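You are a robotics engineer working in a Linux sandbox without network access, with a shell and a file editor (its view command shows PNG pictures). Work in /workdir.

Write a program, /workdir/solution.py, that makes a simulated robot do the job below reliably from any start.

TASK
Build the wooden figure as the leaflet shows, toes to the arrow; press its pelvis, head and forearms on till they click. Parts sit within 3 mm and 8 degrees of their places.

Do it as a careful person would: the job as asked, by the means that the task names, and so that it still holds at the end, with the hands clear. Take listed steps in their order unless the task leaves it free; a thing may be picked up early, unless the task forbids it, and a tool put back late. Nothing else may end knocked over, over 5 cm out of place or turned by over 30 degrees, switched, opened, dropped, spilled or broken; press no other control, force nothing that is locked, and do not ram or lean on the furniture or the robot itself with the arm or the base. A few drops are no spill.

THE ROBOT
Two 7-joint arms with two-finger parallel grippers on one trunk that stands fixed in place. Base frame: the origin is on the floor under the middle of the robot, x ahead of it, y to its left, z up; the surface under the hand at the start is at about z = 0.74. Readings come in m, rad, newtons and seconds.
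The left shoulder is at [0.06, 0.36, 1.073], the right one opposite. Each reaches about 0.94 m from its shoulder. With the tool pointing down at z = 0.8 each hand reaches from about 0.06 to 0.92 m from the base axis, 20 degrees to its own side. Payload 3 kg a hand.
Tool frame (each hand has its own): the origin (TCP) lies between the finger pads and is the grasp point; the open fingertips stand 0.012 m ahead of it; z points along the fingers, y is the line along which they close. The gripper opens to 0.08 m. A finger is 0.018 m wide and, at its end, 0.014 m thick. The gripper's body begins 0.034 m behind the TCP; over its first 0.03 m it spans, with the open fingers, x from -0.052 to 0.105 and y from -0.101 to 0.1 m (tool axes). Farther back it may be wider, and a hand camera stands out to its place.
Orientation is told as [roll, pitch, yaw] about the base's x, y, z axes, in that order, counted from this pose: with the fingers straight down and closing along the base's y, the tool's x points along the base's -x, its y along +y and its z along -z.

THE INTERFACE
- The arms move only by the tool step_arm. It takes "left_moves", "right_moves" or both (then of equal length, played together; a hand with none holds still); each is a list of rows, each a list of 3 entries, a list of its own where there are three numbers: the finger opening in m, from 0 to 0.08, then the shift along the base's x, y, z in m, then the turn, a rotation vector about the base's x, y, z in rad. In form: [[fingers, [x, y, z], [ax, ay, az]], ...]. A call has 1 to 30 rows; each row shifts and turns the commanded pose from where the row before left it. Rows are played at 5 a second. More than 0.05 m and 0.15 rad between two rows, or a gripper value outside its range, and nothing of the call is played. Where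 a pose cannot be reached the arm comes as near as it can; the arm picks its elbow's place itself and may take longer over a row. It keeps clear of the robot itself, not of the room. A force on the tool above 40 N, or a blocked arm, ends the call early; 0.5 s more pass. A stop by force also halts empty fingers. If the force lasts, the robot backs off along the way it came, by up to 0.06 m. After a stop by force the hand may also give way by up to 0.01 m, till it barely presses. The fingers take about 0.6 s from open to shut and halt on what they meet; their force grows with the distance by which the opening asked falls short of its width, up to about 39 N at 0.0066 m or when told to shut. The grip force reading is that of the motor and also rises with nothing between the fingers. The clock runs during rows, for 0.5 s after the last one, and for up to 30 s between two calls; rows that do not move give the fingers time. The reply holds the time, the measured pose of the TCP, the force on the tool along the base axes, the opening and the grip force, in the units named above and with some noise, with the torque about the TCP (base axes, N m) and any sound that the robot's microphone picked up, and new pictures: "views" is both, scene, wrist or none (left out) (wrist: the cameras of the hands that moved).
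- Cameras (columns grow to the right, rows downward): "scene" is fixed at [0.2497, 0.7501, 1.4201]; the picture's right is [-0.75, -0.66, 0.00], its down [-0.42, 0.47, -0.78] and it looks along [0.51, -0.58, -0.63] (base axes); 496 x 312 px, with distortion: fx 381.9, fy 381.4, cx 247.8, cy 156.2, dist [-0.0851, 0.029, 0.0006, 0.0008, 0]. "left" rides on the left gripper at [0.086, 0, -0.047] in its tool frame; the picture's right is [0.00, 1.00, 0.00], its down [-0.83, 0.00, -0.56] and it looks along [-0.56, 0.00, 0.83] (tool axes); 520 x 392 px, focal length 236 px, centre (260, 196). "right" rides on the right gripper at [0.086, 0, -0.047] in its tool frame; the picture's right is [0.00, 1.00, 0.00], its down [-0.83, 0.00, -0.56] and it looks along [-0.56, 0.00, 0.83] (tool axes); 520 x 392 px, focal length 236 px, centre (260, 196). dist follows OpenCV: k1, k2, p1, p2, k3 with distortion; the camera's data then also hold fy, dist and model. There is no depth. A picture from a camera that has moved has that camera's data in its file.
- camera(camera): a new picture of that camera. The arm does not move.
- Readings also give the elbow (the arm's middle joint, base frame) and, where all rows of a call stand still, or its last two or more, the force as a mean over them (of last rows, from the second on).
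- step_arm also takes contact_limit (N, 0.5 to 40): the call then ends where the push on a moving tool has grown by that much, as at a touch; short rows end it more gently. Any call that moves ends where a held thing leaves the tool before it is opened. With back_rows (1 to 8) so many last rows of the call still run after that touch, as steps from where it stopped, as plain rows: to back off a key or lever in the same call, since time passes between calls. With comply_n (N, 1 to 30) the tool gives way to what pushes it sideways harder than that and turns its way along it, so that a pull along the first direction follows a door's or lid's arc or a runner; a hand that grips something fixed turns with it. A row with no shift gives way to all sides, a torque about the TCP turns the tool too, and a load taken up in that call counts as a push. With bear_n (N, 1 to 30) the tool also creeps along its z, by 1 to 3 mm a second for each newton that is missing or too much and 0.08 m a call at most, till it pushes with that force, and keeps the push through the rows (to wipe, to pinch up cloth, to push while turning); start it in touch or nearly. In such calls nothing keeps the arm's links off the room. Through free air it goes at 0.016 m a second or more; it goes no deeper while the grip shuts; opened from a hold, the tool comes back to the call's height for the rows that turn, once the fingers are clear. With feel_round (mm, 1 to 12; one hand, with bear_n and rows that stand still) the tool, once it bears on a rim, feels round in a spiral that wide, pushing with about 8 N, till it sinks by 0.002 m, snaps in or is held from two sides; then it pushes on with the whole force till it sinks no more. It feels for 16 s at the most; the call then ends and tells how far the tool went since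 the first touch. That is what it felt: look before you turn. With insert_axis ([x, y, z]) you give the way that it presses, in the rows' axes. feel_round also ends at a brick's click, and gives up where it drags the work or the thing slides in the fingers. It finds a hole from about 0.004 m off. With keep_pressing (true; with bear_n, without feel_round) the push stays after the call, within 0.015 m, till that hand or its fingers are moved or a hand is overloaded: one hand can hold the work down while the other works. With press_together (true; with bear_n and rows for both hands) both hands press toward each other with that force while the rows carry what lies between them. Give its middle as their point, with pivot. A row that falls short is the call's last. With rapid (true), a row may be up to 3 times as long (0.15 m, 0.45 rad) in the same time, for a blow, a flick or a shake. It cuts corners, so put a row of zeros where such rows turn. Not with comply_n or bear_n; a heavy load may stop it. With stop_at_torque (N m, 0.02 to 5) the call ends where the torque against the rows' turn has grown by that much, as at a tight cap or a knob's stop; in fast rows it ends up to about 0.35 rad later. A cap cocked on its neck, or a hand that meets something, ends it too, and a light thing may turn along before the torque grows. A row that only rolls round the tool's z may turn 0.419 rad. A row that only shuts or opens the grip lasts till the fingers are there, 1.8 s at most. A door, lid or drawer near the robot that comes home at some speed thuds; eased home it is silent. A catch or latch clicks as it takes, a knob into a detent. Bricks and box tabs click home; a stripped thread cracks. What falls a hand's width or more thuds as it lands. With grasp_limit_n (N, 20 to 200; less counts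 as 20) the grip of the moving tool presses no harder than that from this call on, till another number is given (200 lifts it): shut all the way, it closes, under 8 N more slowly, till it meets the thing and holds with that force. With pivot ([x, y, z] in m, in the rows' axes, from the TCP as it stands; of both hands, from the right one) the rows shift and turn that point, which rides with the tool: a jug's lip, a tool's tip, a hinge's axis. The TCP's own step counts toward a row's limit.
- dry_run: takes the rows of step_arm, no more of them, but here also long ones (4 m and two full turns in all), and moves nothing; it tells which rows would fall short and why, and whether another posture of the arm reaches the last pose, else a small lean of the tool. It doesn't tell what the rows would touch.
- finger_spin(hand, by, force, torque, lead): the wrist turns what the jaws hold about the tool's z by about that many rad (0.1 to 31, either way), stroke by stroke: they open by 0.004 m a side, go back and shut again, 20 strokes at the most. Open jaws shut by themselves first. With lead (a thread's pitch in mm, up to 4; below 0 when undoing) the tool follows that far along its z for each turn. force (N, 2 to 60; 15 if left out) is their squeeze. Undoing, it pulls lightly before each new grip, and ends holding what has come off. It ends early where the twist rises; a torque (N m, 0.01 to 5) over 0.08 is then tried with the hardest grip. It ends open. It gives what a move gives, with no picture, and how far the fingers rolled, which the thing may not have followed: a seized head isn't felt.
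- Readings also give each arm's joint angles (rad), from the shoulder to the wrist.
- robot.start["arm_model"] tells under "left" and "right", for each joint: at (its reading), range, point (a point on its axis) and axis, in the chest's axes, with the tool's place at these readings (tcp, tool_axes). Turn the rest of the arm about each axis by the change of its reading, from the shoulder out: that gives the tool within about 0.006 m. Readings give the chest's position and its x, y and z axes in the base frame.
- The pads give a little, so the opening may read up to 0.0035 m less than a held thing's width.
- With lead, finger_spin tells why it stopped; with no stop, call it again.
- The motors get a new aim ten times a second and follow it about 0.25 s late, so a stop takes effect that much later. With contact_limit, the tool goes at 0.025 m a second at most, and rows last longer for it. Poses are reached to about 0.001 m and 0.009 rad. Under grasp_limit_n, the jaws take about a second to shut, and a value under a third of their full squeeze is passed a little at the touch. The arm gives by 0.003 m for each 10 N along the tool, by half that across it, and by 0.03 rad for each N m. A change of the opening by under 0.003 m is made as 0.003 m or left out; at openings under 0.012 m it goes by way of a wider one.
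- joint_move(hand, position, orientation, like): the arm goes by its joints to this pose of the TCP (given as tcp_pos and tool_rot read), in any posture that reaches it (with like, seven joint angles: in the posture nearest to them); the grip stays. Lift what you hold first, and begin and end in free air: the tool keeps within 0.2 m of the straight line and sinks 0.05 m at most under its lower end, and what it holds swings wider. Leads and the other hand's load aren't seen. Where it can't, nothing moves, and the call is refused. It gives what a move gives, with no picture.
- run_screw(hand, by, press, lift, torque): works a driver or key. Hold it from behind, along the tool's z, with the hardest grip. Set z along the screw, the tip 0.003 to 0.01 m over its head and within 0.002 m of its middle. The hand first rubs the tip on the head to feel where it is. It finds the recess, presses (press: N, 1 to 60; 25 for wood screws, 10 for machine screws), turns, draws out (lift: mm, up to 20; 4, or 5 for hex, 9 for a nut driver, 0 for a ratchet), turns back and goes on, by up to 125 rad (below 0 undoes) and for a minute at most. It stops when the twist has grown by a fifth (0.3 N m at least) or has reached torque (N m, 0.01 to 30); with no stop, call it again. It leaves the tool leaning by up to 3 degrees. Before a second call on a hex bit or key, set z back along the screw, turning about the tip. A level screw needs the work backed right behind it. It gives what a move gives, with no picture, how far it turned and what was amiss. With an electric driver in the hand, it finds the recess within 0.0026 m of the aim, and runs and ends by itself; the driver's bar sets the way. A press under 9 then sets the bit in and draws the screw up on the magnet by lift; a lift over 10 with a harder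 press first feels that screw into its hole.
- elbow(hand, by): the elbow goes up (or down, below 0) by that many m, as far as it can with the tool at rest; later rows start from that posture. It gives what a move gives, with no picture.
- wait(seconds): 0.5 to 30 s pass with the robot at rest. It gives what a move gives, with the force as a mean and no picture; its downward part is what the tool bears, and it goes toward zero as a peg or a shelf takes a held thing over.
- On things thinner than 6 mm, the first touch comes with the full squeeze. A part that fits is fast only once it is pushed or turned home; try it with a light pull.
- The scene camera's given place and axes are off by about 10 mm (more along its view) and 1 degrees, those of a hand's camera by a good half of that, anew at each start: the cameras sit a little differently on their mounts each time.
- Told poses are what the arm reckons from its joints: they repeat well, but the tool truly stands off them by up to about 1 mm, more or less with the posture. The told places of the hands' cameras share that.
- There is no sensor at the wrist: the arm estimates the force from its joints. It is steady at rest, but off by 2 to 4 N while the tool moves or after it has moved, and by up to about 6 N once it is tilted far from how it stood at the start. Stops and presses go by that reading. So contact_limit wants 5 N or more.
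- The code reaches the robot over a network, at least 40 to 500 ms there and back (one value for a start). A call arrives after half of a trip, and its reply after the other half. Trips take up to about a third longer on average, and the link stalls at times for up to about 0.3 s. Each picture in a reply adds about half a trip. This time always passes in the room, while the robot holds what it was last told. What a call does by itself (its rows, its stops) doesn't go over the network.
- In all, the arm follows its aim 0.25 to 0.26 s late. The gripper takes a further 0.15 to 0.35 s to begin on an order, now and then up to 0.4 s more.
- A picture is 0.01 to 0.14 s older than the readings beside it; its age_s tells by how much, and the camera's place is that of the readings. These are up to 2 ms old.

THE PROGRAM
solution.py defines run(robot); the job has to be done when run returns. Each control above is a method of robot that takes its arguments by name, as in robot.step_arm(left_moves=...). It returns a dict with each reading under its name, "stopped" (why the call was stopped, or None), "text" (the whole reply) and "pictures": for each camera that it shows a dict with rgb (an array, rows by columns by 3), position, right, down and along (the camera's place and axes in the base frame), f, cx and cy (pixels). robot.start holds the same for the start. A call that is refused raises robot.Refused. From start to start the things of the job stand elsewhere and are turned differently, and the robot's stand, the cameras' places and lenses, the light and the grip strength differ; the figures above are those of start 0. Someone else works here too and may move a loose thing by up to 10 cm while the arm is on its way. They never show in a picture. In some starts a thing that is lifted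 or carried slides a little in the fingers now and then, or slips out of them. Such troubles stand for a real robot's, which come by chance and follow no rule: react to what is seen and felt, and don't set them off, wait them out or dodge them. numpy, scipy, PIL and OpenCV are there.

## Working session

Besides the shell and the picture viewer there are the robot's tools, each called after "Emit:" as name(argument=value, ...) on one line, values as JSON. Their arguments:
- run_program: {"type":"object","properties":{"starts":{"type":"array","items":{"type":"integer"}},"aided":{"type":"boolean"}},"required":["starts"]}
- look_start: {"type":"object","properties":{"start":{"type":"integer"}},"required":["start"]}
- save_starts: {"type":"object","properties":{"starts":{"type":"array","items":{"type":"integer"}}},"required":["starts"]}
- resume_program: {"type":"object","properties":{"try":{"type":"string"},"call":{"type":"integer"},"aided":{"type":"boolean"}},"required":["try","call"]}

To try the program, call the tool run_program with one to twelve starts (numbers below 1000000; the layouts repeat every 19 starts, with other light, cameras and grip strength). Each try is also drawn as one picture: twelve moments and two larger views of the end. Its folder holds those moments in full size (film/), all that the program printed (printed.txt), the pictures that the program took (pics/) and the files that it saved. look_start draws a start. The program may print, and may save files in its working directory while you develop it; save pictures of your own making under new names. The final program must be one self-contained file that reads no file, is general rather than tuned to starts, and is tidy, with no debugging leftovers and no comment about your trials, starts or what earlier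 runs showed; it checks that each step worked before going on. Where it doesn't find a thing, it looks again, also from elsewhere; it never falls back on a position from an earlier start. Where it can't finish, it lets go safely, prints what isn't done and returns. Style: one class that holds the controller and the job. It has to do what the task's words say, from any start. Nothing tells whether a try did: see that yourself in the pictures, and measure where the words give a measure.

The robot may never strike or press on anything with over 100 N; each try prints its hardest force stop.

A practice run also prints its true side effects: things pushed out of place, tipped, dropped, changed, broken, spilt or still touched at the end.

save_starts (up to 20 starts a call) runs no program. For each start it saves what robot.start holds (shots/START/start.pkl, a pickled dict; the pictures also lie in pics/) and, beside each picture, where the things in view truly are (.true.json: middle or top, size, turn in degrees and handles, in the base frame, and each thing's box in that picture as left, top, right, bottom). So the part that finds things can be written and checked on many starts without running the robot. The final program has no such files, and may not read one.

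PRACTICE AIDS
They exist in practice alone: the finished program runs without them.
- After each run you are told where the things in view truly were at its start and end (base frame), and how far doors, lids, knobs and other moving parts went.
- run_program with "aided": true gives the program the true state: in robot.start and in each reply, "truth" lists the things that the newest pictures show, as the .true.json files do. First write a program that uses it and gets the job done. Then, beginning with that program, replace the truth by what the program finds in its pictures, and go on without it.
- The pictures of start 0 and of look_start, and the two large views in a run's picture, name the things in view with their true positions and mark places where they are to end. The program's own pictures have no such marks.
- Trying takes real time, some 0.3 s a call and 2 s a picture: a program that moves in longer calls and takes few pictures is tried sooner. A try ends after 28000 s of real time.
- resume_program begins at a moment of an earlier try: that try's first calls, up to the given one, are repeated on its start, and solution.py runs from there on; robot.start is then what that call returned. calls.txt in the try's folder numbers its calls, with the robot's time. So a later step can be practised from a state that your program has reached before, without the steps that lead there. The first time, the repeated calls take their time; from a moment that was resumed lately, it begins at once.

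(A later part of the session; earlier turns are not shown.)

```bash
cd /workdir/dev; cat sight.py; cat rnd.py; cat offline.py; cat /tmp/dr.py /tmp/dr2.py /tmp/d74.py
```

```text
from find import *
from net import segment

# Views of the table's left half: where the camera is, the spot that it looks at, and the way that the fingers point.
SURVEY = [((0.40, 0.38, 1.07), (0.58, 0.38), (1, 0)), ((0.36, 0.12, 1.07), (0.50, 0.12), (1, 0.3)),
          ((0.58, 0.04, 1.12), (0.60, 0.28), (0.4, 1)), ((0.58, 0.12, 1.13), (0.74, 0.06), (1, -0.4)),
          ((0.70, 0.20, 1.11), (0.84, 0.10), (1, -0.8)), ((0.66, 0.34, 1.11), (0.79, 0.36), (1, 0.1)),
          ((0.56, 0.44, 1.10), (0.62, 0.24), (0.2, -1)), ((0.56, 0.28, 1.12), (0.52, 0.30), (1, 0.2))]
STUBBY = ("knee", "waist", "neck", "head")
PAD = np.array([0, 0, 0.003])


def middle_of(part):
    return apply(part.T, SHAPES[part.kind].middle)


def upright(T):
    return T[2, 2] > 0.999


def unlikeliness(part, grip, axes):
    """The cost of believing that a held part has gone to another grip; it slides most easily along the last of the axes."""
    shift = (apply(grip @ inv(part.grip), PAD) - PAD) @ axes
    off_pads = np.linalg.norm((apply(grip, SHAPES[part.kind].skin) - PAD)[:, ::2], axis=1).min() > 0.007
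    return 40 * np.hypot(*shift[:2]) + 4 * abs(shift[2]) + 0.15 * np.linalg.norm(gap(part.grip, grip)[1]) + off_pads


class Sight(Motion):
    # ---- seeing ----

    def bodies(self, *ignored):
        """The pieces and poses of all known parts, standing or held."""
        held = [(part, self.tool(hand) @ part.grip) for hand, part in self.held.items() if part and part not in ignored]
        return [(SHAPES[part.kind].pieces, T) for part, T in [(part, part.T) for part in self.standing(*ignored)] + held]

    def loose(self, *ignored):
        return [part for part in self.standing(*ignored) if not part.mounted]

    def look(self, hand, *goals, step=0.015, settling=False):
        """Take a picture, after a short move if there is a goal; what the hand holds is measured in it."""
        if goals:
            reply = self.slide(hand, *goals, step=step, views="wrist")
        else:
            reply = self.fingers(hand, self.opening[hand], 1, views="wrist")
        if reply["stopped"]:
            raise Stuck("the hand was stopped on its way")
        picture = reply["pictures"][hand]
        rgb = (picture["rgb"] * self.gains[hand]).round().clip(0, 255).astype(np.uint8)
        view = SimpleNamespace(rgb=rgb, maps=segment(rgb), told=told_camera(picture), f=picture["f"],
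                               centre=np.array([picture["cx"], picture["cy"]]) - 0.5, tool=self.tool(hand))
        view.T = nudged(view.told, self.mount_error[hand])
        view.hand = [(finger_pieces(self.width(hand)), view.tool)]
        part = self.held[hand]
        if part:
            self.measure_grip(hand, view, settling)
            view.hand.append((SHAPES[part.kind].pieces, view.tool @ part.grip))
        view.clear = clear_mask(view)
        return view

    def holds(self, hand):
        return self.width(hand) > 0.45 * self.held[hand].width

    def measure_grip(self, hand, view, settling):
        """Find how the held part sits: it settles along the fingers as they shut, and may slide down or pivot later."""
        part = self.held[hand]
        if not self.holds(hand):
            raise Stuck(f"the {part.kind} has slipped out")
        others, down = self.bodies(part), unit(-view.tool[2, :3] * [1, 0, 1])
        axes = frame([0, 0, 0], Z if settling else down, Y)[:3, :3]
        slack = [0.0004, 0.0003, 0.0015] if settling else [0.0002, 0.0001, 0.0004]
        roll = 0.03 if part.kind == "pelvis" else 0.004
        T, share, count = fit(part.kind, part.grip, [view], others, slack, [0.01, roll, roll], axes, 0.003, held=True)
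        if share < 0.75:
            shifts = [0 * Z, *(0.004 * np.vstack([X, -X, Z, -Z])), *np.outer([0.006, 0.012, 0.019, 0.027], down)]
            starts = [shifted(turn(Y, pivot) @ part.grip, shift) for shift in shifts for pivot in (0, 0.25, -0.25)]
            starts += [turn(axis, angle) @ part.grip for axis in (X, -X, Y, -Y) for angle in (0.5, 1.0) if part.kind in STUBBY]
            roll = 0.15 if part.kind in STUBBY + ("pelvis",) else 0.015
            fits = [fit(part.kind, start, [view], others, [0.0008, 0.0008, 0.004], [0.15, roll, roll], axes, 0.005, held=True)
                    for start in starts]
            merits = [found * min(length / (0.8 * count + 1), 1) - unlikeliness(part, slid, axes) for slid, found, length in fits]
            if max(merits) > max(share + 0.15, 0.55):
                T, share, count = fits[np.argmax(merits)]
        part.grip, part.doubts = (T, 0) if share > 0.45 else (part.grip, part.doubts + 1)

    def check_grip(self, hand):
        part = self.held[hand]
        if part.doubts > 1:
            raise Stuck(f"the {part.kind} doesn't sit in the fingers as it should")
        if np.linalg.norm((inv(part.grip) - inv(part.taken))[:3, 3]) > 0.009:
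            raise Stuck(f"the {part.kind} has slid too far in the fingers")

    def overview(self, hand):
        """Views of the table's half on a hand's side; with each search they lie farther from the usual places."""
        views, mirror = [], np.array([1, HANDS[hand], 1])
        for eye, at, heading in SURVEY:
            stray = self.random.uniform(-1, 1, 3) * (0.008 + 0.015 * min(self.searches, 3))
            for aside in ((0, 0, 0), (-0.04, 0, 0.07), (-0.08, 0.03, 0.14)):
                goal = aimed((np.add(eye, aside) + stray) * mirror, (np.append(at, TABLE) + 2 * stray * [1, 1, 0]) * mirror,
                             np.append(heading, 0) * mirror)
                if self.gripper_room([goal], OPEN, self.obstacles())[0] > 0.025:
                    try:
                        self.travel(hand, goal)
                    except Stuck:
                        continue
                    self.opening[hand] = OPEN
                    views.append(self.look(hand))
                    break
        return views

    def explore(self):
        """Calibrate the hands' cameras and map the table."""
        views = []
        for hand in HANDS:
            self.gains[hand] = white_balance(self.robot.start["pictures"][hand]["rgb"])
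            seen = self.overview(hand)
            self.mount_error[hand], misfit = calibrate(seen)
            if misfit > 0.001:
                seen += self.overview(hand)
                self.mount_error[hand], misfit = calibrate(seen)
            views += seen
        self.map_table(views)
        self.in_doubt = any(part.T is None for part in self.parts)

    def map_table(self, views):
        (self.front, self.back, self.end), self.boards, easel = find_scenery(views)
        self.take_stock(views)
        taken = cKDTree(self.obstacles()[len(self.fixtures):, :2])
        pegs = [peg for peg in find_pegs(views, self.boards) if taken.query(peg[:2])[0] > 0.004]
        pegs += [part.T[:3, 3] for part in self.loose() if part.T[2, 2] > 0.99 and board_distance(self.boards, part.T[:3, 3]) < 0]
        self.fixtures = np.vstack([easel] + [block([x - 0.001, x + 0.001], [y - 0.001, y + 0.001], BOARD + np.array([0.003, 0.008]))
                                             for x, y, _ in pegs])

    def take_stock(self, views):
        """Find the figure and all loose parts anew."""
        T = find_base(views, self.riders())
        if T is not None:
            if self.base.T is not None:
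                self.carry(self.base, T @ inv(self.base.T))
            self.base.T = T
        loose = [part for part in self.parts if not part.mounted]
        for part in loose:
            part.T = None
        rods = [part.T @ pose([x, 0, 0]) for part in self.standing() if part is self.base for x in (0.014, -0.014)]
        known = self.bodies() + [(ROD_ROOM, rod) for rod in rods]
        for kind, T in find_parts(views, [part.kind for part in loose], self.level, (self.front, self.end), (self.back, 0.66), known):
            if all(np.linalg.norm((T - rod)[:2, 3]) > 0.006 for rod in rods):
                next(part for part in loose if part.kind == kind and part.T is None).T = T

    def search(self):
        """Look over the whole table again."""
        self.take_stock([view for hand in HANDS for view in self.overview(hand)])
        self.in_doubt, self.unseen = False, self.unseen[:0]
        self.searches = self.searches + 1 if any(part.T is None for part in self.parts) else 0

    def views_of(self, point, count, elevation):
        """Pictures of a point on the figure from so many sides."""
        points, views = self.obstacles(), []
        tree, options = cKDTree(points), []
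        for azimuth, rise in itertools.product(np.radians(np.arange(90, 271, 22.5)), (elevation, elevation + 0.3)):
            toward = np.array([np.cos(azimuth) * np.cos(rise), np.sin(azimuth) * np.cos(rise), np.sin(rise)])
            for sense in (1, -1):
                T = aimed(point + 0.19 * toward, point, sense * toward * [1, 1, 0])
                if self.gripper_room([T], OPEN, points)[0] > 0.012:
                    options.append((toward, T, abs(azimuth - np.pi) + rise))
        choices = [[cost + extra + 0.5 * self.parked(hand), hand, toward, T, posture] for hand in HANDS if options
                   for (toward, T, extra), posture, cost in zip(options, *self.reach(hand, [[o[1]] for o in options], tree))]
        while len(views) < count:
            cost, hand, toward, T, posture = min(choices, key=lambda choice: choice[0], default=[np.inf] * 5)
            if not np.isfinite(cost):
                raise Stuck("there is no place to look from")
            self.travel(hand, T, posture)
            views.append(self.look(hand))
            choices = [choice for choice in choices if choice[1] == hand and choice[2] @ toward < 0.88]
        return views

    def carry(self, part, change):
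        """Move a part of the figure and all that sits on it."""
        part.T = change @ part.T
        for rider in self.parts:
            if rider.mounted and rider.carrier is part:
                self.carry(rider, change)

    def riders(self):
        """The bodies on the base, with their poses in its frame."""
        return [(SHAPES[part.kind].pieces, inv(self.base.T) @ part.T) for part in self.parts[1:] if part.mounted]

    def lose(self, part, why):
        """Give up what was believed about a part's place."""
        self.in_doubt, part.sure = True, False
        if not part.mounted:
            part.T = None
        raise Stuck(f"the {part.kind} {why}")

    def suspect(self, kind, T):
        """Keep clear of the room that a part would take at this pose, till the table has been looked over."""
        self.unseen, self.in_doubt = np.vstack([self.unseen, apply(T, SHAPES[kind].skin)]), True

    def recognise(self, part, views):
        """Measure a loose part in close views; it may turn out to be of another kind, or to be gone."""
        others, kind = self.bodies(part), part.kind
        rivals = [p for p in self.parts if not p.mounted and p not in self.held.values()
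                  and 0.55 < SHAPES[p.kind].volume / SHAPES[kind].volume < 1.8]
        found = identify(views, apply(part.T, SHAPES[kind].skin), {p.kind for p in rivals}, self.level, others, [(kind, part.T)])
        best = max(found, key=lambda k: found[k][0] * (1.03 if k == kind else 1), default=None)
        if best is not None:
            T, share, _ = fit(best, found[best][1], views, others, *leeway(found[best][1]), search=0.002)
        if best is None or share < 0.55:
            self.lose(part, "is not where it was")
        part.T = T
        if best != kind:
            next(p for p in rivals if p.kind == best).kind, part.kind = kind, best
            raise Stuck(f"what looked like the {kind} is the {best}")

    def refit(self, part, views, tip):
        """Correct the pose of a part of the figure if enough of its outline is found; the trunk takes the whole figure along."""
        others, T = self.bodies(part, *self.held.values()), part.T
        if upright(self.base.T) and T[2, 2] > 0.99:
            T = frame([*T[:2, 3], part.height], Z, T[:3, 0])
        turn_slack = [0.002, 0.002, 0.05] if part is self.base else [0.01, 0.01, 0.06]
        T, share, count = fit(part.kind, T, views, others, [0.003, 0.003, 0.001], turn_slack, search=0.006)
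        if share < 0.5 or count < 20:
            return False
        if tip is not None:
            T = fit(part.kind, T, views, others, 0.0005, 1e-4, search=0.0015, near=tip)[0]
        if part.kind in ("pelvis", "chest"):
            self.carry(self.base, pose((apply(T, SHAPES[part.kind].middle) - middle_of(part)) * [1, 1, 0]))
        self.carry(part, T @ inv(part.T))
        return True

    def measure_mounted(self, part, views, tip=None):
        """Measure a part of the figure, most of all round a pin's tip; where too little of it shows, go by the whole figure."""
        if part.kind in ("upper arm", "forearm"):
            self.measure_mounted(part.carrier, views)
        if self.refit(part, views, tip):
            return
        others = self.bodies(*self.held.values(), *(part for part in self.parts if part.mounted))
        T, share, count = fit("base", self.base.T, views, others, [0.003, 0.003, 0.0005], [0.001, 0.001, 0.04], search=0.008,
                              riders=self.riders())
        if count > 40 and share < 0.5:
            self.lose(self.base, "is not where it was")
        if count > 40:
            self.carry(self.base, T @ inv(self.base.T))
        if not self.refit(part, views, tip) and wood_share(part.kind, part.T, views, self.bodies(part, *self.held.values())) < 0.3:
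            self.lose(part, "is not on the figure")

    def find_spin(self, foot, views):
        """Find how a foot is turned on its rod."""
        gain = judge(views, apply(foot.T, 0.008 * Z), 0.05, 0.0015, self.bodies(foot))
        T = max((foot.T @ turn(Z, angle) for angle in np.arange(0, 2 * np.pi, 0.12)), key=lambda T: gain("foot", T))
        fitted = fit("foot", T, views, self.bodies(foot), 0.0007, [0.003, 0.003, 0.1], search=0.003)[0]
        foot.T = T @ turn(Z, gap(T, fitted)[1][2])

    def sits(self, part, views, least):
        """Whether views show a mounted part where it should be: so great a share of its wood and outline, or more yet of its wood."""
        if part.kind == "foot":
            self.find_spin(part, views)
        others, axes = self.bodies(part), part.T[:3, :3]
        T, share, count = fit(part.kind, part.T, views, others, [0.0015, 0.0015, 0.002], [0.015, 0.015, 0.3], axes, 0.004)
        near = np.linalg.norm(gap(part.T, T)[0]) < min(0.007, 0.24 * np.ptp(SHAPES[part.kind].skin[:, 2]))
        return near and wood_share(part.kind, T, views, others) > least + 0.25 * (share < least or count < 12)
"""rnd.py SEED0 SEED1 [-v]: offline: the next part lies at a random place; can it be mounted?"""
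from offline import *
job.fit=lambda k,T,*a,**kw:(T,1,100); job.print=lambda t:0
SITES={}
def case(seed,verbose=False):
    r=np.random.default_rng(seed); n=seed%19; o=Off(pickle.load(open(f'/workdir/scenes/{n}.pkl','rb')),verbose)
    places=o.base_places(0.15); o.site=places[(2*abs(places[:,0]-0.6)+3*abs(places[:,1])).argmin()]; o.base.T=facing(o.site)
    seats=list(o.seats.values())[1:]; k=r.integers(len(seats))
    for s in seats[:k]: o.assume(s,next(p for p in o.parts if p.kind==s.kind and not p.mounted)); s.part.sure=True
    for p in o.loose():
        if o.crowds(p,o.site) or p.kind==seats[k].kind: p.T=None
    seat=seats[k]; part=next(p for p in o.parts if p.kind==seat.kind and not p.mounted); tree=cKDTree(o.obstacles())
    o.parts=[p for p in o.parts if p.T is not None or p is part]
    while True:
        near=r.random()<0.5; c=o.site+np.append(r.uniform(-.16,.16,2),0) if near else np.array([r.uniform(o.front,.95),r.uniform(o.end,.55),TABLE]); c[2]=o.level(c)
        ups=[u for u,_ in RESTS.get(part.kind,[(Z,0),(Y,0),(Y,0),(-Y,0)])][:4]; T=resting(part.kind,np.array(ups[r.integers(len(ups))],float),r.uniform(0,6.28),c); skin=apply(T,SHAPES[part.kind].skin)
        lv=o.level(skin)
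        if tree.query(skin[skin[:,2]>c[2]+0.005])[0].min()>0.003 and np.ptp(lv)==0 and skin[:,0].min()>o.front and o.wall_distance(skin).min()>0.02 and min(np.linalg.norm(c-a['points'][1]) for a in o.arms.values())<0.93 and not ((o.fixtures[:,2]>0.76)&(np.linalg.norm(o.fixtures[:,:2]-c[:2],axis=1)<0.012)).any(): break
    part.T=T; return o,seat,part,c
if __name__=='__main__':
  for seed in (range(int(sys.argv[1]),int(sys.argv[2])) if sys.argv[1].isdigit() else eval(sys.argv[1])):
    o,seat,part,c=case(seed,'-v' in sys.argv); T=part.T; t=time.time(); Stuck.__init__=lambda self,*a:(Exception.__init__(self,*a),o.say('!!',*a))[0]
    res=Job.persist(o,o.mount,seat,tries=int(os.environ.get('TRIES',1)))
    print(seed,'FAIL' if res else 'ok',seat.kind,'at',c[:2],'rel',(c-o.site)[:2],f'lev{1000*(c[2]-TABLE):.0f} up{T[2,2]:.1f} fix{1000*cKDTree(o.fixtures).query(c)[0]:.0f} wall{1000*o.wall_distance(c):.0f} {time.time()-t:.0f}s','; '.join(o.out)[:100],flush=True)
"""kinematic dry run of the whole job on stored scenes: offline.py 'layouts' [jitter seed]"""
import sys,pickle,time,os,glob,traceback
import job,sight
from job import *
np.set_printoptions(precision=2,suppress=True,linewidth=200)
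def make_scenes():
    import data; from collect import unpack
    for d in data.RUNS:
        n=int(d.split('start')[1])%19; f=f'/workdir/scenes/{n}.pkl'
        if os.path.exists(f): continue
        old=not os.path.exists(d+'/data.pkl'); st=pickle.load(open(d+('/log.pkl' if old else '/data.pkl'),'rb'))[0]
        st={k:v for k,v in st.items() if k not in('pictures','truth')}
        V=[v for v in data.load(d)[0] if v.survey]; data.seg(V,'/workdir/dev/net.pkl'); j=Job(SimpleNamespace(start=st)); j.map_table(V)
        print(n,[p.kind for p in j.parts if p.T is None],[p.kind for p in j.standing() if p.T[2,2]<0.95],np.round([j.front,j.back,j.end],2),flush=True)
        pickle.dump({'start':st,'T':[p.T for p in j.parts],**{k:getattr(j,k) for k in('boards','fixtures','front','back','end')}},open(f,'wb'))
class Off(Job):
    def __init__(s,sc,verbose):
        super().__init__(SimpleNamespace(start=sc['start'],Refused=KeyError)); s.n=0; s.out=[]; s.verbose=verbose; s.expect=0
        for k in('boards','fixtures','front','back','end'): setattr(s,k,sc[k])
        for p,T in zip(s.parts,sc['T']): p.T=T
    def say(s,*a):
        s.out.append(' '.join(map(str,a)))
        if s.verbose: print(*a,flush=True)
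    def put(s,h,T,q):
        q,met=settle(s.arms[h],T[None],np.array(q)[None],10,margin=0.03,pull=0.0)
        if not met[0]: s.say('!unreach',h)
        s.state.update({h+'_tcp_pos':T[:3,3],h+'_tool_rot':euler(T[:3,:3]),h+'_joint angles':q[0]})
    def call(s,c,**a):
        s.n+=1
        if c=='joint_move': s.put(a['hand'],pose(a['position'],Rotation.from_euler('xyz',a['orientation']).as_matrix()@TOOL_DOWN),a['like'])
        for h in HANDS:
            if h+'_moves' in a:
                T=s.tool(h); assert len(a[h+'_moves'])<=30
                for w,d,r in a[h+'_moves']:
                    assert np.linalg.norm(d)<=0.05 and np.linalg.norm(r)<=0.15
                    T=pose(T[:3,3]+d,Rotation.from_rotvec(r).as_matrix()@T[:3,:3])
                s.put(h,T,s.joints(h)); s.state[h+'_grip_width']=w or (s.held[h].width if s.held[h] else s.expect)
        return {'stopped':None,'text':''}
    def look(s,h,*g,**k): return s.slide(h,*g) if g else s.fingers(h,s.opening[h],1)
    def recognise(s,*a): pass
    def measure_mounted(s,*a): pass
    def sits(s,*a): return True
    def explore(s): pass
    def search(s): s.in_doubt=False
    def press(s,hand,seat,clicks): s.clicks=clicks
    def foot_angle(s,seat):
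        s.views_of(apply(home_of(seat),[0,-0.01,0.008]),2,0.9); return seat.side*gap(home_of(seat),seat.part.T)[1][2]
    def nudge(s,seat,a,b): super().nudge(seat,a,b); seat.part.T=home_of(seat)@turn(Z,seat.side*b)
    def grip(s,p):
        s.expect=p.grasp.width
        if s.verbose: print(f'{s.n} grip {p.part.kind} {p.hand} {p.part.T[:3,3]} w{s.expect} tilt{np.degrees(np.arccos(-p.grasp.tool[2,2].clip(-1,1))):.0f} cost{p.cost:.1f}',flush=True)
        super().grip(p)
    def put_down(s,h,g):
        if s.held[h] is s.base: s.say('B')
        super().put_down(h,g)
    def set_aside(s,p,*a,**k):
        r=super().set_aside(p,*a,**k); s.say('+' if r else 'NO',p.kind); return r
def main():
    job.fit=lambda k,T,*a,**kw:(T,1,100); job.print=lambda t:t.startswith('Not') and print(t[:100])
    for n in eval(sys.argv[1]):
        o=Off(pickle.load(open(f'/workdir/scenes/{n}.pkl','rb')),'-v' in sys.argv); t=time.time()
        Stuck.__init__=lambda self,*a:(Exception.__init__(self,*a),o.say('!!',*a))[0]
        o.persist=lambda step,*a,tries:Job.persist(o,step,*a,tries=2)
        o.build(); r='ok' if all(s.part for s in o.seats.values()) else 'FAIL'
        print(n,r,o.n,f'{time.time()-t:.0f}s site{o.site[:2]}','; '.join(o.out)[:400],flush=True)
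if __name__=='__main__':
    os.makedirs('/workdir/scenes',exist_ok=True)
    make_scenes() if sys.argv[1]=='make' else main()
import sys; sys.path.insert(0,'/workdir/dev')
from rnd import *
from diag import explain
for seed in eval(sys.argv[1]):
    o,seat,part,c=case(seed); print('##',seed); explain(o,part)
import sys; sys.path.insert(0,'/workdir/dev')
from rnd import *
o,seat,part,c=case(81); part.T=resting('foot',X,0.3,np.array([0.6,0.3,TABLE])); o.parts=[p for p in o.parts if p.mounted or p is part]
pts=o.obstacles(part); tree=cKDTree(pts); spots=o.free_spots(part); print(len(spots),[(round(g.T[2,2],1),round(g.cost,1)) for g in spots[:40:4]])
for g in o.grasps(part,pts):
    w=o.placing('left','foot',g.grip,g.width,[s for s in spots if s.T[2,2]>.9],pts,tree); m=o.placing('left','foot',g.grip,g.width,goals_of(seat),pts,tree)
    print(g.width,g.tool[:3,2],g.tool[2,0].round(2),'inhand',g.grip[:3,2],'up',w and round(w.cost,1),'mount',m and round(m.cost,1))
import sys; sys.path.insert(0,'/workdir/dev')
from diag import *
from vw import views
sc=pickle.load(open('/workdir/runs/026_start74/scene.pkl','rb')); o=Off(sc,True); st=pickle.load(open('/workdir/runs/026_start74/state4.pkl','rb'))
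for k in('parts','base','seats','site'): setattr(o,k,st[k])
p=[q for q in o.loose() if q.kind=='foot'][0]; explain(o,p)
T=o.base.T; m=[q for q in o.parts if q.mounted]; o.carry(o.base,pose([0,-1,0])); print('without figure'); explain(o,p)
```

```bash
cd /workdir/dev; cat diag.py; cat s.sh; grep -h "not where it was" ../runs/02[2-6]*/out.txt | cut -c1-120 | head -20; ls ../runs | tail -30 | tr '\n' ' '; grep -n "def resting" -A14 *.py | cut -c1-200
```

```text
"""diag.py LAYOUT KIND [nth]: at the nth failed set_aside of that kind, tell where the candidates die"""
from offline import *
job.fit=lambda k,T,*a,**kw:(T,1,100)
def explain(o,p):
    print('base',o.base.T[:2,3],'front',o.front,p.kind,middle_of(p),p.T[:3,2],[(q.kind,(1000*(middle_of(q)-middle_of(p))[:2]).round()) for q in o.loose(p) if np.linalg.norm(middle_of(q)-middle_of(p))<0.1])
    pts=o.obstacles(p); tree=cKDTree(pts); G=o.grasps(p,pts); spots=o.free_spots(p); print('grasps',len(G),'w/o others',len(o.grasps(p,o.fixtures)),'spots',len(spots))
    rows=[]
    for g in G:
        r=[]
        for h in HANDS:
            vp=o.viewpoints(h,g.tool,OPEN,o.obstacles())
            q,c=postures(o.arms[h],g.tool[None]); ok=np.isfinite(c[0]); st='ik'
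            if ok.any():
                room=o.arm_room(h,q[0][ok],tree).max(); st=f'room{1000*room:.0f}'
                if room>0.005:
                    st='novp' if not vp else 'vpik' if not np.isfinite(postures(o.arms[h],vp[0][None])[1]).any() else 'vproom' if not np.isfinite(o.reach(h,[vp[:1]],tree)[1][0]) else 'chain' if not np.isfinite(o.reach(h,[vp+[g.tool]],tree)[1][0]) else 'lift' if not np.isfinite(o.reach(h,[vp+[g.tool,shifted(g.tool,LIFT*Z)]],tree)[1][0]) else 'OK' if o.placing(h,p.kind,g.grip,g.width,spots,pts,tree) else 'noplace'
            r.append(st)
        if r!=['ik','ik']: rows.append(f'w{g.width} z{g.tool[:3,2]} x{g.tool[:3,0]} {r}')
    print(*rows[:: max(1,len(rows)//7)],len(rows),sep='\n')
if __name__=='__main__':
    o=Off(pickle.load(open(f'/workdir/scenes/{sys.argv[1]}.pkl','rb')),False); o.persist=lambda step,*a:Job.persist(o,step,*a,tries=1)
    def sa(p):
        r=Off.set_aside(o,p)
        if not r and p.kind==sys.argv[2]: explain(o,p); sys.exit()
        return r
    o.set_aside=sa; o.build()
#!/bin/bash
# s.sh RUNPREFIX : mishaps per run
for d in /workdir/runs/$1*; do echo "## $(basename $d)"; awk '/^== step/{st=$3} /^c[0-9]+ grip/{g=$1" "$3" "$4} /STUCK|leant|refused|left the tool|pop|Error|stock missing \[.[a-z]/{sub(/^ +/,""); print "s" st, "[" g "]", $0}' $d/out.txt | sed 's/!! STUCK//; s/  */ /g; s/refused joint_move//' | cut -c1-${2:-170} | uniq -c -w 60 | sed 's/^ *//' | head -${3:-25}; done
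   (ignored) of the figure is not where it was
   (ignored) of the figure is not where it was
   (ignored) of the figure is not where it was
   (ignored) of the figure is not where it was
   (ignored) of the figure is not where it was
   (ignored) of the figure is not where it was
   (ignored) of the figure is not where it was
   (ignored) of the figure is not where it was
   (ignored) of the figure is not where it was
   (ignored) of the figure is not where it was
   (ignored) of the figure is not where it was
   (ignored) of the figure is not where it was
   (ignored) of the figure is not where it was
   (ignored) of the figure is not where it was
   (ignored) of the figure is not where it was
   (ignored) of the figure is not where it was
   (ignored) of the figure is not where it was
   (ignored) of the figure is not where it was
   (ignored) of the figure is not where it was
   (ignored) of the figure is not where it was
012_start49 013_start50 014_start57 015_start57 016_start57 017_start57 018_start52 018_start55 018_start56 019_start58 019_start60 020_start60 021_start60 022_start58 023_start62 023_start65 023_start67 023_start69 024_start59 024_start61 024_start63 024_start64 025_start66 025_start68 025_start70 025_start71 026_start72 026_start73 026_start74 026_start75 find.py:117:def resting(kind, upward, heading, place):
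find.py-118-    """The pose in which a part rests at a place with the given way of its own pointing up."""
find.py-119-    R = turn(Z, heading) @ inv(frame([0, 0, 0], upward, -Y if abs(unit(upward)[2]) > 0.9 else Z))
find.py-120-    middle = apply(R, SHAPES[kind].middle)
find.py-121-    return shifted(R, place - [middle[0], middle[1], apply(R, SHAPES[kind].skin)[:, 2].min()])
find.py-122-
find.py-123-
find.py-124-def guesses(kind, place, heading, headings=4):
find.py-125-    """Poses in which a part may rest at a place, where the wood that was seen stretches along heading."""
find.py-126-    for upward in UPWARD[kind]:
find.py-127-        on_end = abs(unit(upward)[2]) > 0.9
find.py-128-        count = 1 if on_end and kind not in ("foot", "chest", "pelvis", "forearm") else 8 if kind in ("knee", "waist", "neck") else headings
find.py-129-        for k in range(count):
find.py-130-            yield resting(kind, upward, heading + 2 * np.pi * k / count, place)
find.py-131-
```

```bash
cd /workdir/dev; cat harness.py
```

```text
"""dev wrapper: logs everything, saves views and per-step states"""
import re, sys, os, time, pickle, traceback, builtins
import job, sight, find, motion
from job import *
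np.set_printoptions(precision=1,suppress=True,linewidth=200)
NAMES={'figure base':'base','figure foot':'foot','figure shin':'shin','knee ball':'knee','figure thigh':'thigh','waist ball':'waist','figure chest':'chest','figure neck':'neck','upper arm':'upper arm','figure pelvis':'pelvis','figure head':'head','figure forearm':'forearm'}
def log(*a):
    with open('out.txt','a') as f: builtins.print(*a,file=f)
def job_print(t):
    if not t.startswith('Mishap'): builtins.print(t[:200])
    elif not isinstance(sys.exc_info()[1],Stuck): log('!! Error',traceback.format_exc()[-700:])
job.print=job_print
mm=lambda v:np.asarray(v)*1000
def stuck_init(self,*a): Exception.__init__(self,*a); log('!! STUCK',*a,'@',traceback.extract_stack()[-2].name)
Stuck.__init__=stuck_init
_fit=sight.fit; LAST={'fit':(0,0,0)}
def fit_spy(*a,**k): r=_fit(*a,**k); LAST['fit']=r; return r
sight.fit=job.fit=fit_spy
def sh(): return f'sh{LAST["fit"][1]:.2f}/{LAST["fit"][2]}'
class Dev(Job):
    tries=8
    def __init__(s,robot,saved=None):
        if saved: s.__dict__.update(saved); s.robot=robot; s.state.update(robot.start); s.patch()
        else: super().__init__(robot); s.n=0
        s.nv=0; s.vf=open('views.pkl','wb'); s.t0=time.time()
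    def patch(s):
        for k,v in vars(Job(SimpleNamespace(start=s.state))).items(): s.__dict__.setdefault(k,v)
        for k,t in figure_seats().items():
            if k!='base': s.seats[k].at,s.seats[k].pin,s.seats[k].spins=t.at,t.pin,t.spins; s.seats[k].__dict__.setdefault('threaded',False)
            s.seats[k].on_base=t.on_base; p=s.seats[k].part
            if p is not None: p.__dict__.setdefault('carrier',None if k=='base' else s.seats[k].carrier.part); p.__dict__.setdefault('height',TABLE+t.on_base[2,3])
        for p in s.parts:
            for k,v in (('carrier',None),('height',TABLE),('sure',True)): p.__dict__.setdefault(k,v)
    first=0
    def steps(s):
        s.list=super().steps()[s.first:int(open('/workdir/dev/last.txt').read())+1 if os.path.exists('/workdir/dev/last.txt') else None]; s.step=s.first-1; return s.list
    def persist(s,step,*a,**k):
        if step==s.park: return super().persist(step,*a,**k)
        s.step+=1; log(f'== step {s.step} {s.list[s.step-s.first][0]} c{s.n} t{s.state["time"]:.1f} real{time.time()-s.t0:.0f}')
        d={k:v for k,v in s.__dict__.items() if k not in('robot','vf','list')}; d['state']={k:v for k,v in s.state.items() if k!='pictures'}
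        pickle.dump(d,open(f'state{s.step}.pkl','wb'))
        return super().persist(step,*a,tries=min(s.tries,k['tries']))
    def call(s,control,**a):
        try: r=super().call(control,**a)
        except s.robot.Refused as e: log('   refused',control,str(e)[:260],'from',np.round(s.joints(a['hand']),2).tolist() if 'hand' in a else '','like',np.round(a.get('like',0),2).tolist()); raise
        s.n+=1
        with open('joints.pkl','ab') as f: pickle.dump(dict(n=s.n,control=control,args=a,text=r['text'],time=r['time'],q={h:s.joints(h) for h in HANDS},tool={h:s.tool(h) for h in HANDS}),f)
        ex=[l for l in r['text'].split('\n') if not l.startswith(('left_','right_','time','chest','stop')) and 'joints allow' not in l and 'hardest press' not in l]
        hs=[h for h in HANDS if h+'_moves' in a or a.get('hand')==h]
        if r['stopped'] or ex or a.get('contact_limit',0)>10:
            log(f"   c{s.n} {control} lim={a.get('contact_limit')}",re.sub(r'stopped in |the force on the tool|\(\w+ hand\)','',str(r['stopped']))[:70],ex,*[f"{h[0]} F{np.array(r[h+'_contact_force'])} p{mm(r[h+'_tcp_pos'])}" for h in hs])
        return r
    def look(s,hand,*g,**k):
        s.state.pop('pictures',None)
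        try: return super().look(hand,*g,**k)
        finally:
            p=s.state.get('pictures',{}).get(hand)
            if p is not None:
                part=s.held[hand]; pickle.dump(dict(png=cv2.imencode('.png',p['rgb'])[1],told=told_camera(p),err=s.mount_error[hand],gain=s.gains[hand],f=p['f'],centre=np.array([p['cx'],p['cy']])-0.5,tool=s.tool(hand),width=s.width(hand),side=hand,call=s.n,step=getattr(s,'step',-1),
                    held=(part.kind,part.grip) if part else None,held_number=part.number if part else None,numbers=[q.number for q in s.standing()],mounted=[q.mounted for q in s.standing()],
                    tools={h:(s.tool(h),s.width(h),(s.held[h].kind,s.held[h].grip) if s.held[h] else None) for h in HANDS},
                    bodies=[(q.kind,q.T) for q in s.standing()],boards=s.boards,truth=s.state.get('truth')),s.vf); s.vf.flush(); s.nv+=1
    def terr(s,part,T=None):
        T=part.T if T is None else T
        if T is None: return ''
        c=np.vstack([p.corners for p in SHAPES[part.kind].pieces]); c=apply(T,(c.min(0)+c.max(0))/2)
        ts=[t for t in s.state.get('truth') or [] if NAMES.get(t['name'])==part.kind]
        if not ts: return ''
        t=min(ts,key=lambda t:np.linalg.norm(c-t['centre'])); return f"err{mm(c-t['centre'])} tilt{np.degrees(np.arccos(T[2,2].clip(-1,1))):.0f}/{t['tilt']} yaw{np.degrees(np.arctan2(T[1,0],T[0,0])):.0f}/{t['yaw']:.0f}"
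    def measure_grip(s,hand,view,settling):
        p=s.held[hand]; g=p.grip
        try: super().measure_grip(hand,view,settling)
        finally:
            m=SHAPES[p.kind].middle; d=mm(apply(p.grip,m)-apply(g,m)); a=np.degrees(gap(g,p.grip)[1])
            if abs(d).max()>0.5 or abs(a).max()>1 or LAST['fit'][1]<0.7: log(f'   v{s.nv} grip {p.kind} d{d} a{a}',sh(),s.terr(p,view.tool@p.grip))
    def measure_mounted(s,p,views,tip=None):
        g=p.T
        try: super().measure_mounted(p,views,tip)
        finally: log(f'   v{s.nv-1} carrier {p.kind} d{mm(p.T[:3,3]-g[:3,3])} a{np.degrees(gap(g,p.T)[1])}',sh(),s.terr(p))
    def recognise(s,p,views):
        g=p.T; super().recognise(p,views); m=SHAPES[p.kind].middle; log(f'   v{s.nv-1} see {p.kind} d{mm(apply(p.T,m)-apply(g,m))}',sh(),s.terr(p))
    def sits(s,p,views,least):
        r=super().sits(p,views,least); log(f'   v{s.nv-1} sits {p.kind} {r} d{mm(gap(p.T,LAST["fit"][0])[0])}',sh(),f'w{wood_share(p.kind,LAST["fit"][0],views,s.bodies(p)):.2f}',s.terr(p)); return r
    def refit(s,p,views,tip):
        r=super().refit(p,views,tip)
        if not r: log(f'   v{s.nv-1} weak {p.kind}',sh())
        return r
    def take_stock(s,views):
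        super().take_stock(views); log(f'v{s.nv} stock missing',[p.kind for p in s.parts if p.T is None],'lying',[p.kind for p in s.standing() if p.T[2,2]<0.95 and not p.mounted])
    def explore(s):
        super().explore(); log('scene',np.round([s.front,s.back,s.end],2).tolist(),len(s.boards),*[mm(e) for e in s.mount_error.values()])
        pickle.dump({'T':[p.T for p in s.parts]}|{k:getattr(s,k) for k in ('boards','fixtures','front','back','end')}|{'start':{k:v for k,v in s.robot.start.items() if k not in('pictures','truth')}},open('scene.pkl','wb'))
    def grip(s,plan):
        g=plan.grasp; log(f'c{s.n} grip {plan.part.kind} {plan.hand} at{mm(plan.part.T[:3,3])} tilt{np.degrees(np.arccos(-g.tool[2,2].clip(-1,1))):.0f} w{mm(g.width):.0f}+{mm(g.opening-g.width):.0f} cost{plan.cost:.1f}'); super().grip(plan)
    def put_down(s,hand,goals):
        p=s.held[hand]; super().put_down(hand,goals); log(f'   put {p.kind} at{mm(p.T[:3,3])} z{p.T[2,2]:.2f}',sh())
    def over_seat(s,hand,seat):
        r=super().over_seat(hand,seat); log(f'   v{s.nv-1} c{s.n} over seat {mm(r)} pin{mm(seat.pin):.0f} F{np.array(s.state[hand+"_contact_force"])}'); return r
    def foot_angle(s,seat):
        a=super().foot_angle(seat); log(f'   v{s.nv-1} foot angle {np.degrees(a):.1f}',sh(),s.terr(seat.part)); return a
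    def nudge(s,seat,a,b): log(f'   nudge {np.degrees(a):.1f} -> {np.degrees(b):.1f}'); super().nudge(seat,a,b)
def run(robot,cls=Dev):
    first,saved=0,None
    if os.path.exists('/workdir/dev/resume.txt'):
        r,first=open('/workdir/dev/resume.txt').read().split(); first=int(first); saved=pickle.load(open(f'/workdir/runs/{r}/state{first}.pkl','rb'))
    d=cls(robot,saved)
    d.first=first
    try: d.build(); builtins.print('done',d.n,d.nv,d.state['time'])
    except Exception as e: log(traceback.format_exc()[-900:]); builtins.print('failed',repr(e))
```

```bash
cd /workdir/dev; rm -rf bak8; mkdir -p bak9; cp kin.py shapes.py motion.py net.py vision.py find.py sight.py job.py harness.py offline.py bak9/; cat sub.py; grep -n "def fit" -A48 vision.py | cut -c1-190
```

```text
def sub(f,a,b,n=1):
    f='/workdir/dev/'+f; s=open(f).read(); assert s.count(a)==n,(f,a,s.count(a)); open(f,'w').write(s.replace(a,b))
def between(f,a,b,new):
    f='/workdir/dev/'+f; s=open(f).read(); i=s.index(a); j=s.index(b,i) if b else len(s); open(f,'w').write(s[:i]+new+s[j:])
213:def fit(kind, T, views, others, slack, turn_slack, axes=np.eye(3), search=0.005, held=False, near=None, riders=()):
214-    """Move a body from pose T till its outlines lie on those in the views.
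215-
216-    slack and turn_slack tell how far it may be off along and about the given axes. A held body's pose is told
217-    in the tool's frame. With near, only the outline round that point of the body counts. Riders are bodies, with
218-    poses in its frame, that count as part of it. Gives the pose, the share of the outline that was found, and the
219-    outline's length.
220-    """
221-    pieces, start = SHAPES[kind].pieces + [moved(piece, at) for rider, at in riders for piece in rider], T
222-    middle = pieces[0].centre
223-    spread = np.concatenate([np.broadcast_to(slack, 3), np.broadcast_to(turn_slack, 3)])
224-    both = np.kron(np.eye(2), axes)
225-    prior = both @ np.diag(spread ** -2.0) @ both.T
226-    share = count = 0
227-    for width in (search, search, max(0.5 * search, 0.0015), 0.0015, 0.001):
228-        seen = []
229-        for view in views:
230-            carrier = view.tool if held else np.eye(4)
231-            points, normals, materials = outline(view, pieces, carrier @ T, others)
232-            if near is not None:
233-                close = np.linalg.norm(points - near, axis=1) < 0.045
234-                points, normals, materials = points[close], normals[close], materials[close]
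235-            if len(points):
236-                pixels, depth = project(view, apply(carrier @ T, points))
237-                reach = np.clip(width * view.f / depth.mean(), 2.0, 25.0)
238-                offset, clarity = find_edges(view, pixels, normals, materials, reach)
239-                seen.append((view, carrier, points, normals, (pixels * normals).sum(1) + offset, clarity, reach))
240-        if not seen:
241-            return T, 0.0, 0
242-        for _ in range(3):
243-            centre = apply(T, middle)
244-            strayed = np.concatenate([centre - apply(start, middle), gap(start, T)[1]])
245-            H, g, found = prior.copy(), -prior @ strayed, []
246-            for view, carrier, points, normals, edge, clarity, reach in seen:
247-                placed = apply(T, points)
248-                pixels, depth = project(view, apply(carrier, placed))
249-                slope = np.column_stack([normals * view.f, -((pixels - view.centre) * normals).sum(1)]) / depth[:, None]
250-                slope = slope @ view.T[:3, :3].T @ carrier[:3, :3]
251-                J = np.hstack([slope, np.cross(placed - centre, slope)])
252-                error = edge - (pixels * normals).sum(1)
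253-                weight = clarity ** 2 / (1 + (error / (0.45 * reach)) ** 2) / 1.2 ** 2
254-                H, g = H + J.T @ (J * weight[:, None]), g + J.T @ (weight * error)
255-                found.append((clarity > 0) & (abs(error) < 1.0 + 0.0005 * view.f / depth))
256-            change = np.linalg.solve(H, g)
257-            T = pose(centre + change[:3]) @ turn(change[3:], 1) @ pose(-centre) @ T
258-        found = np.concatenate(found)
259-        share, count = found.mean(), len(found)
260-    return T, share, count
```

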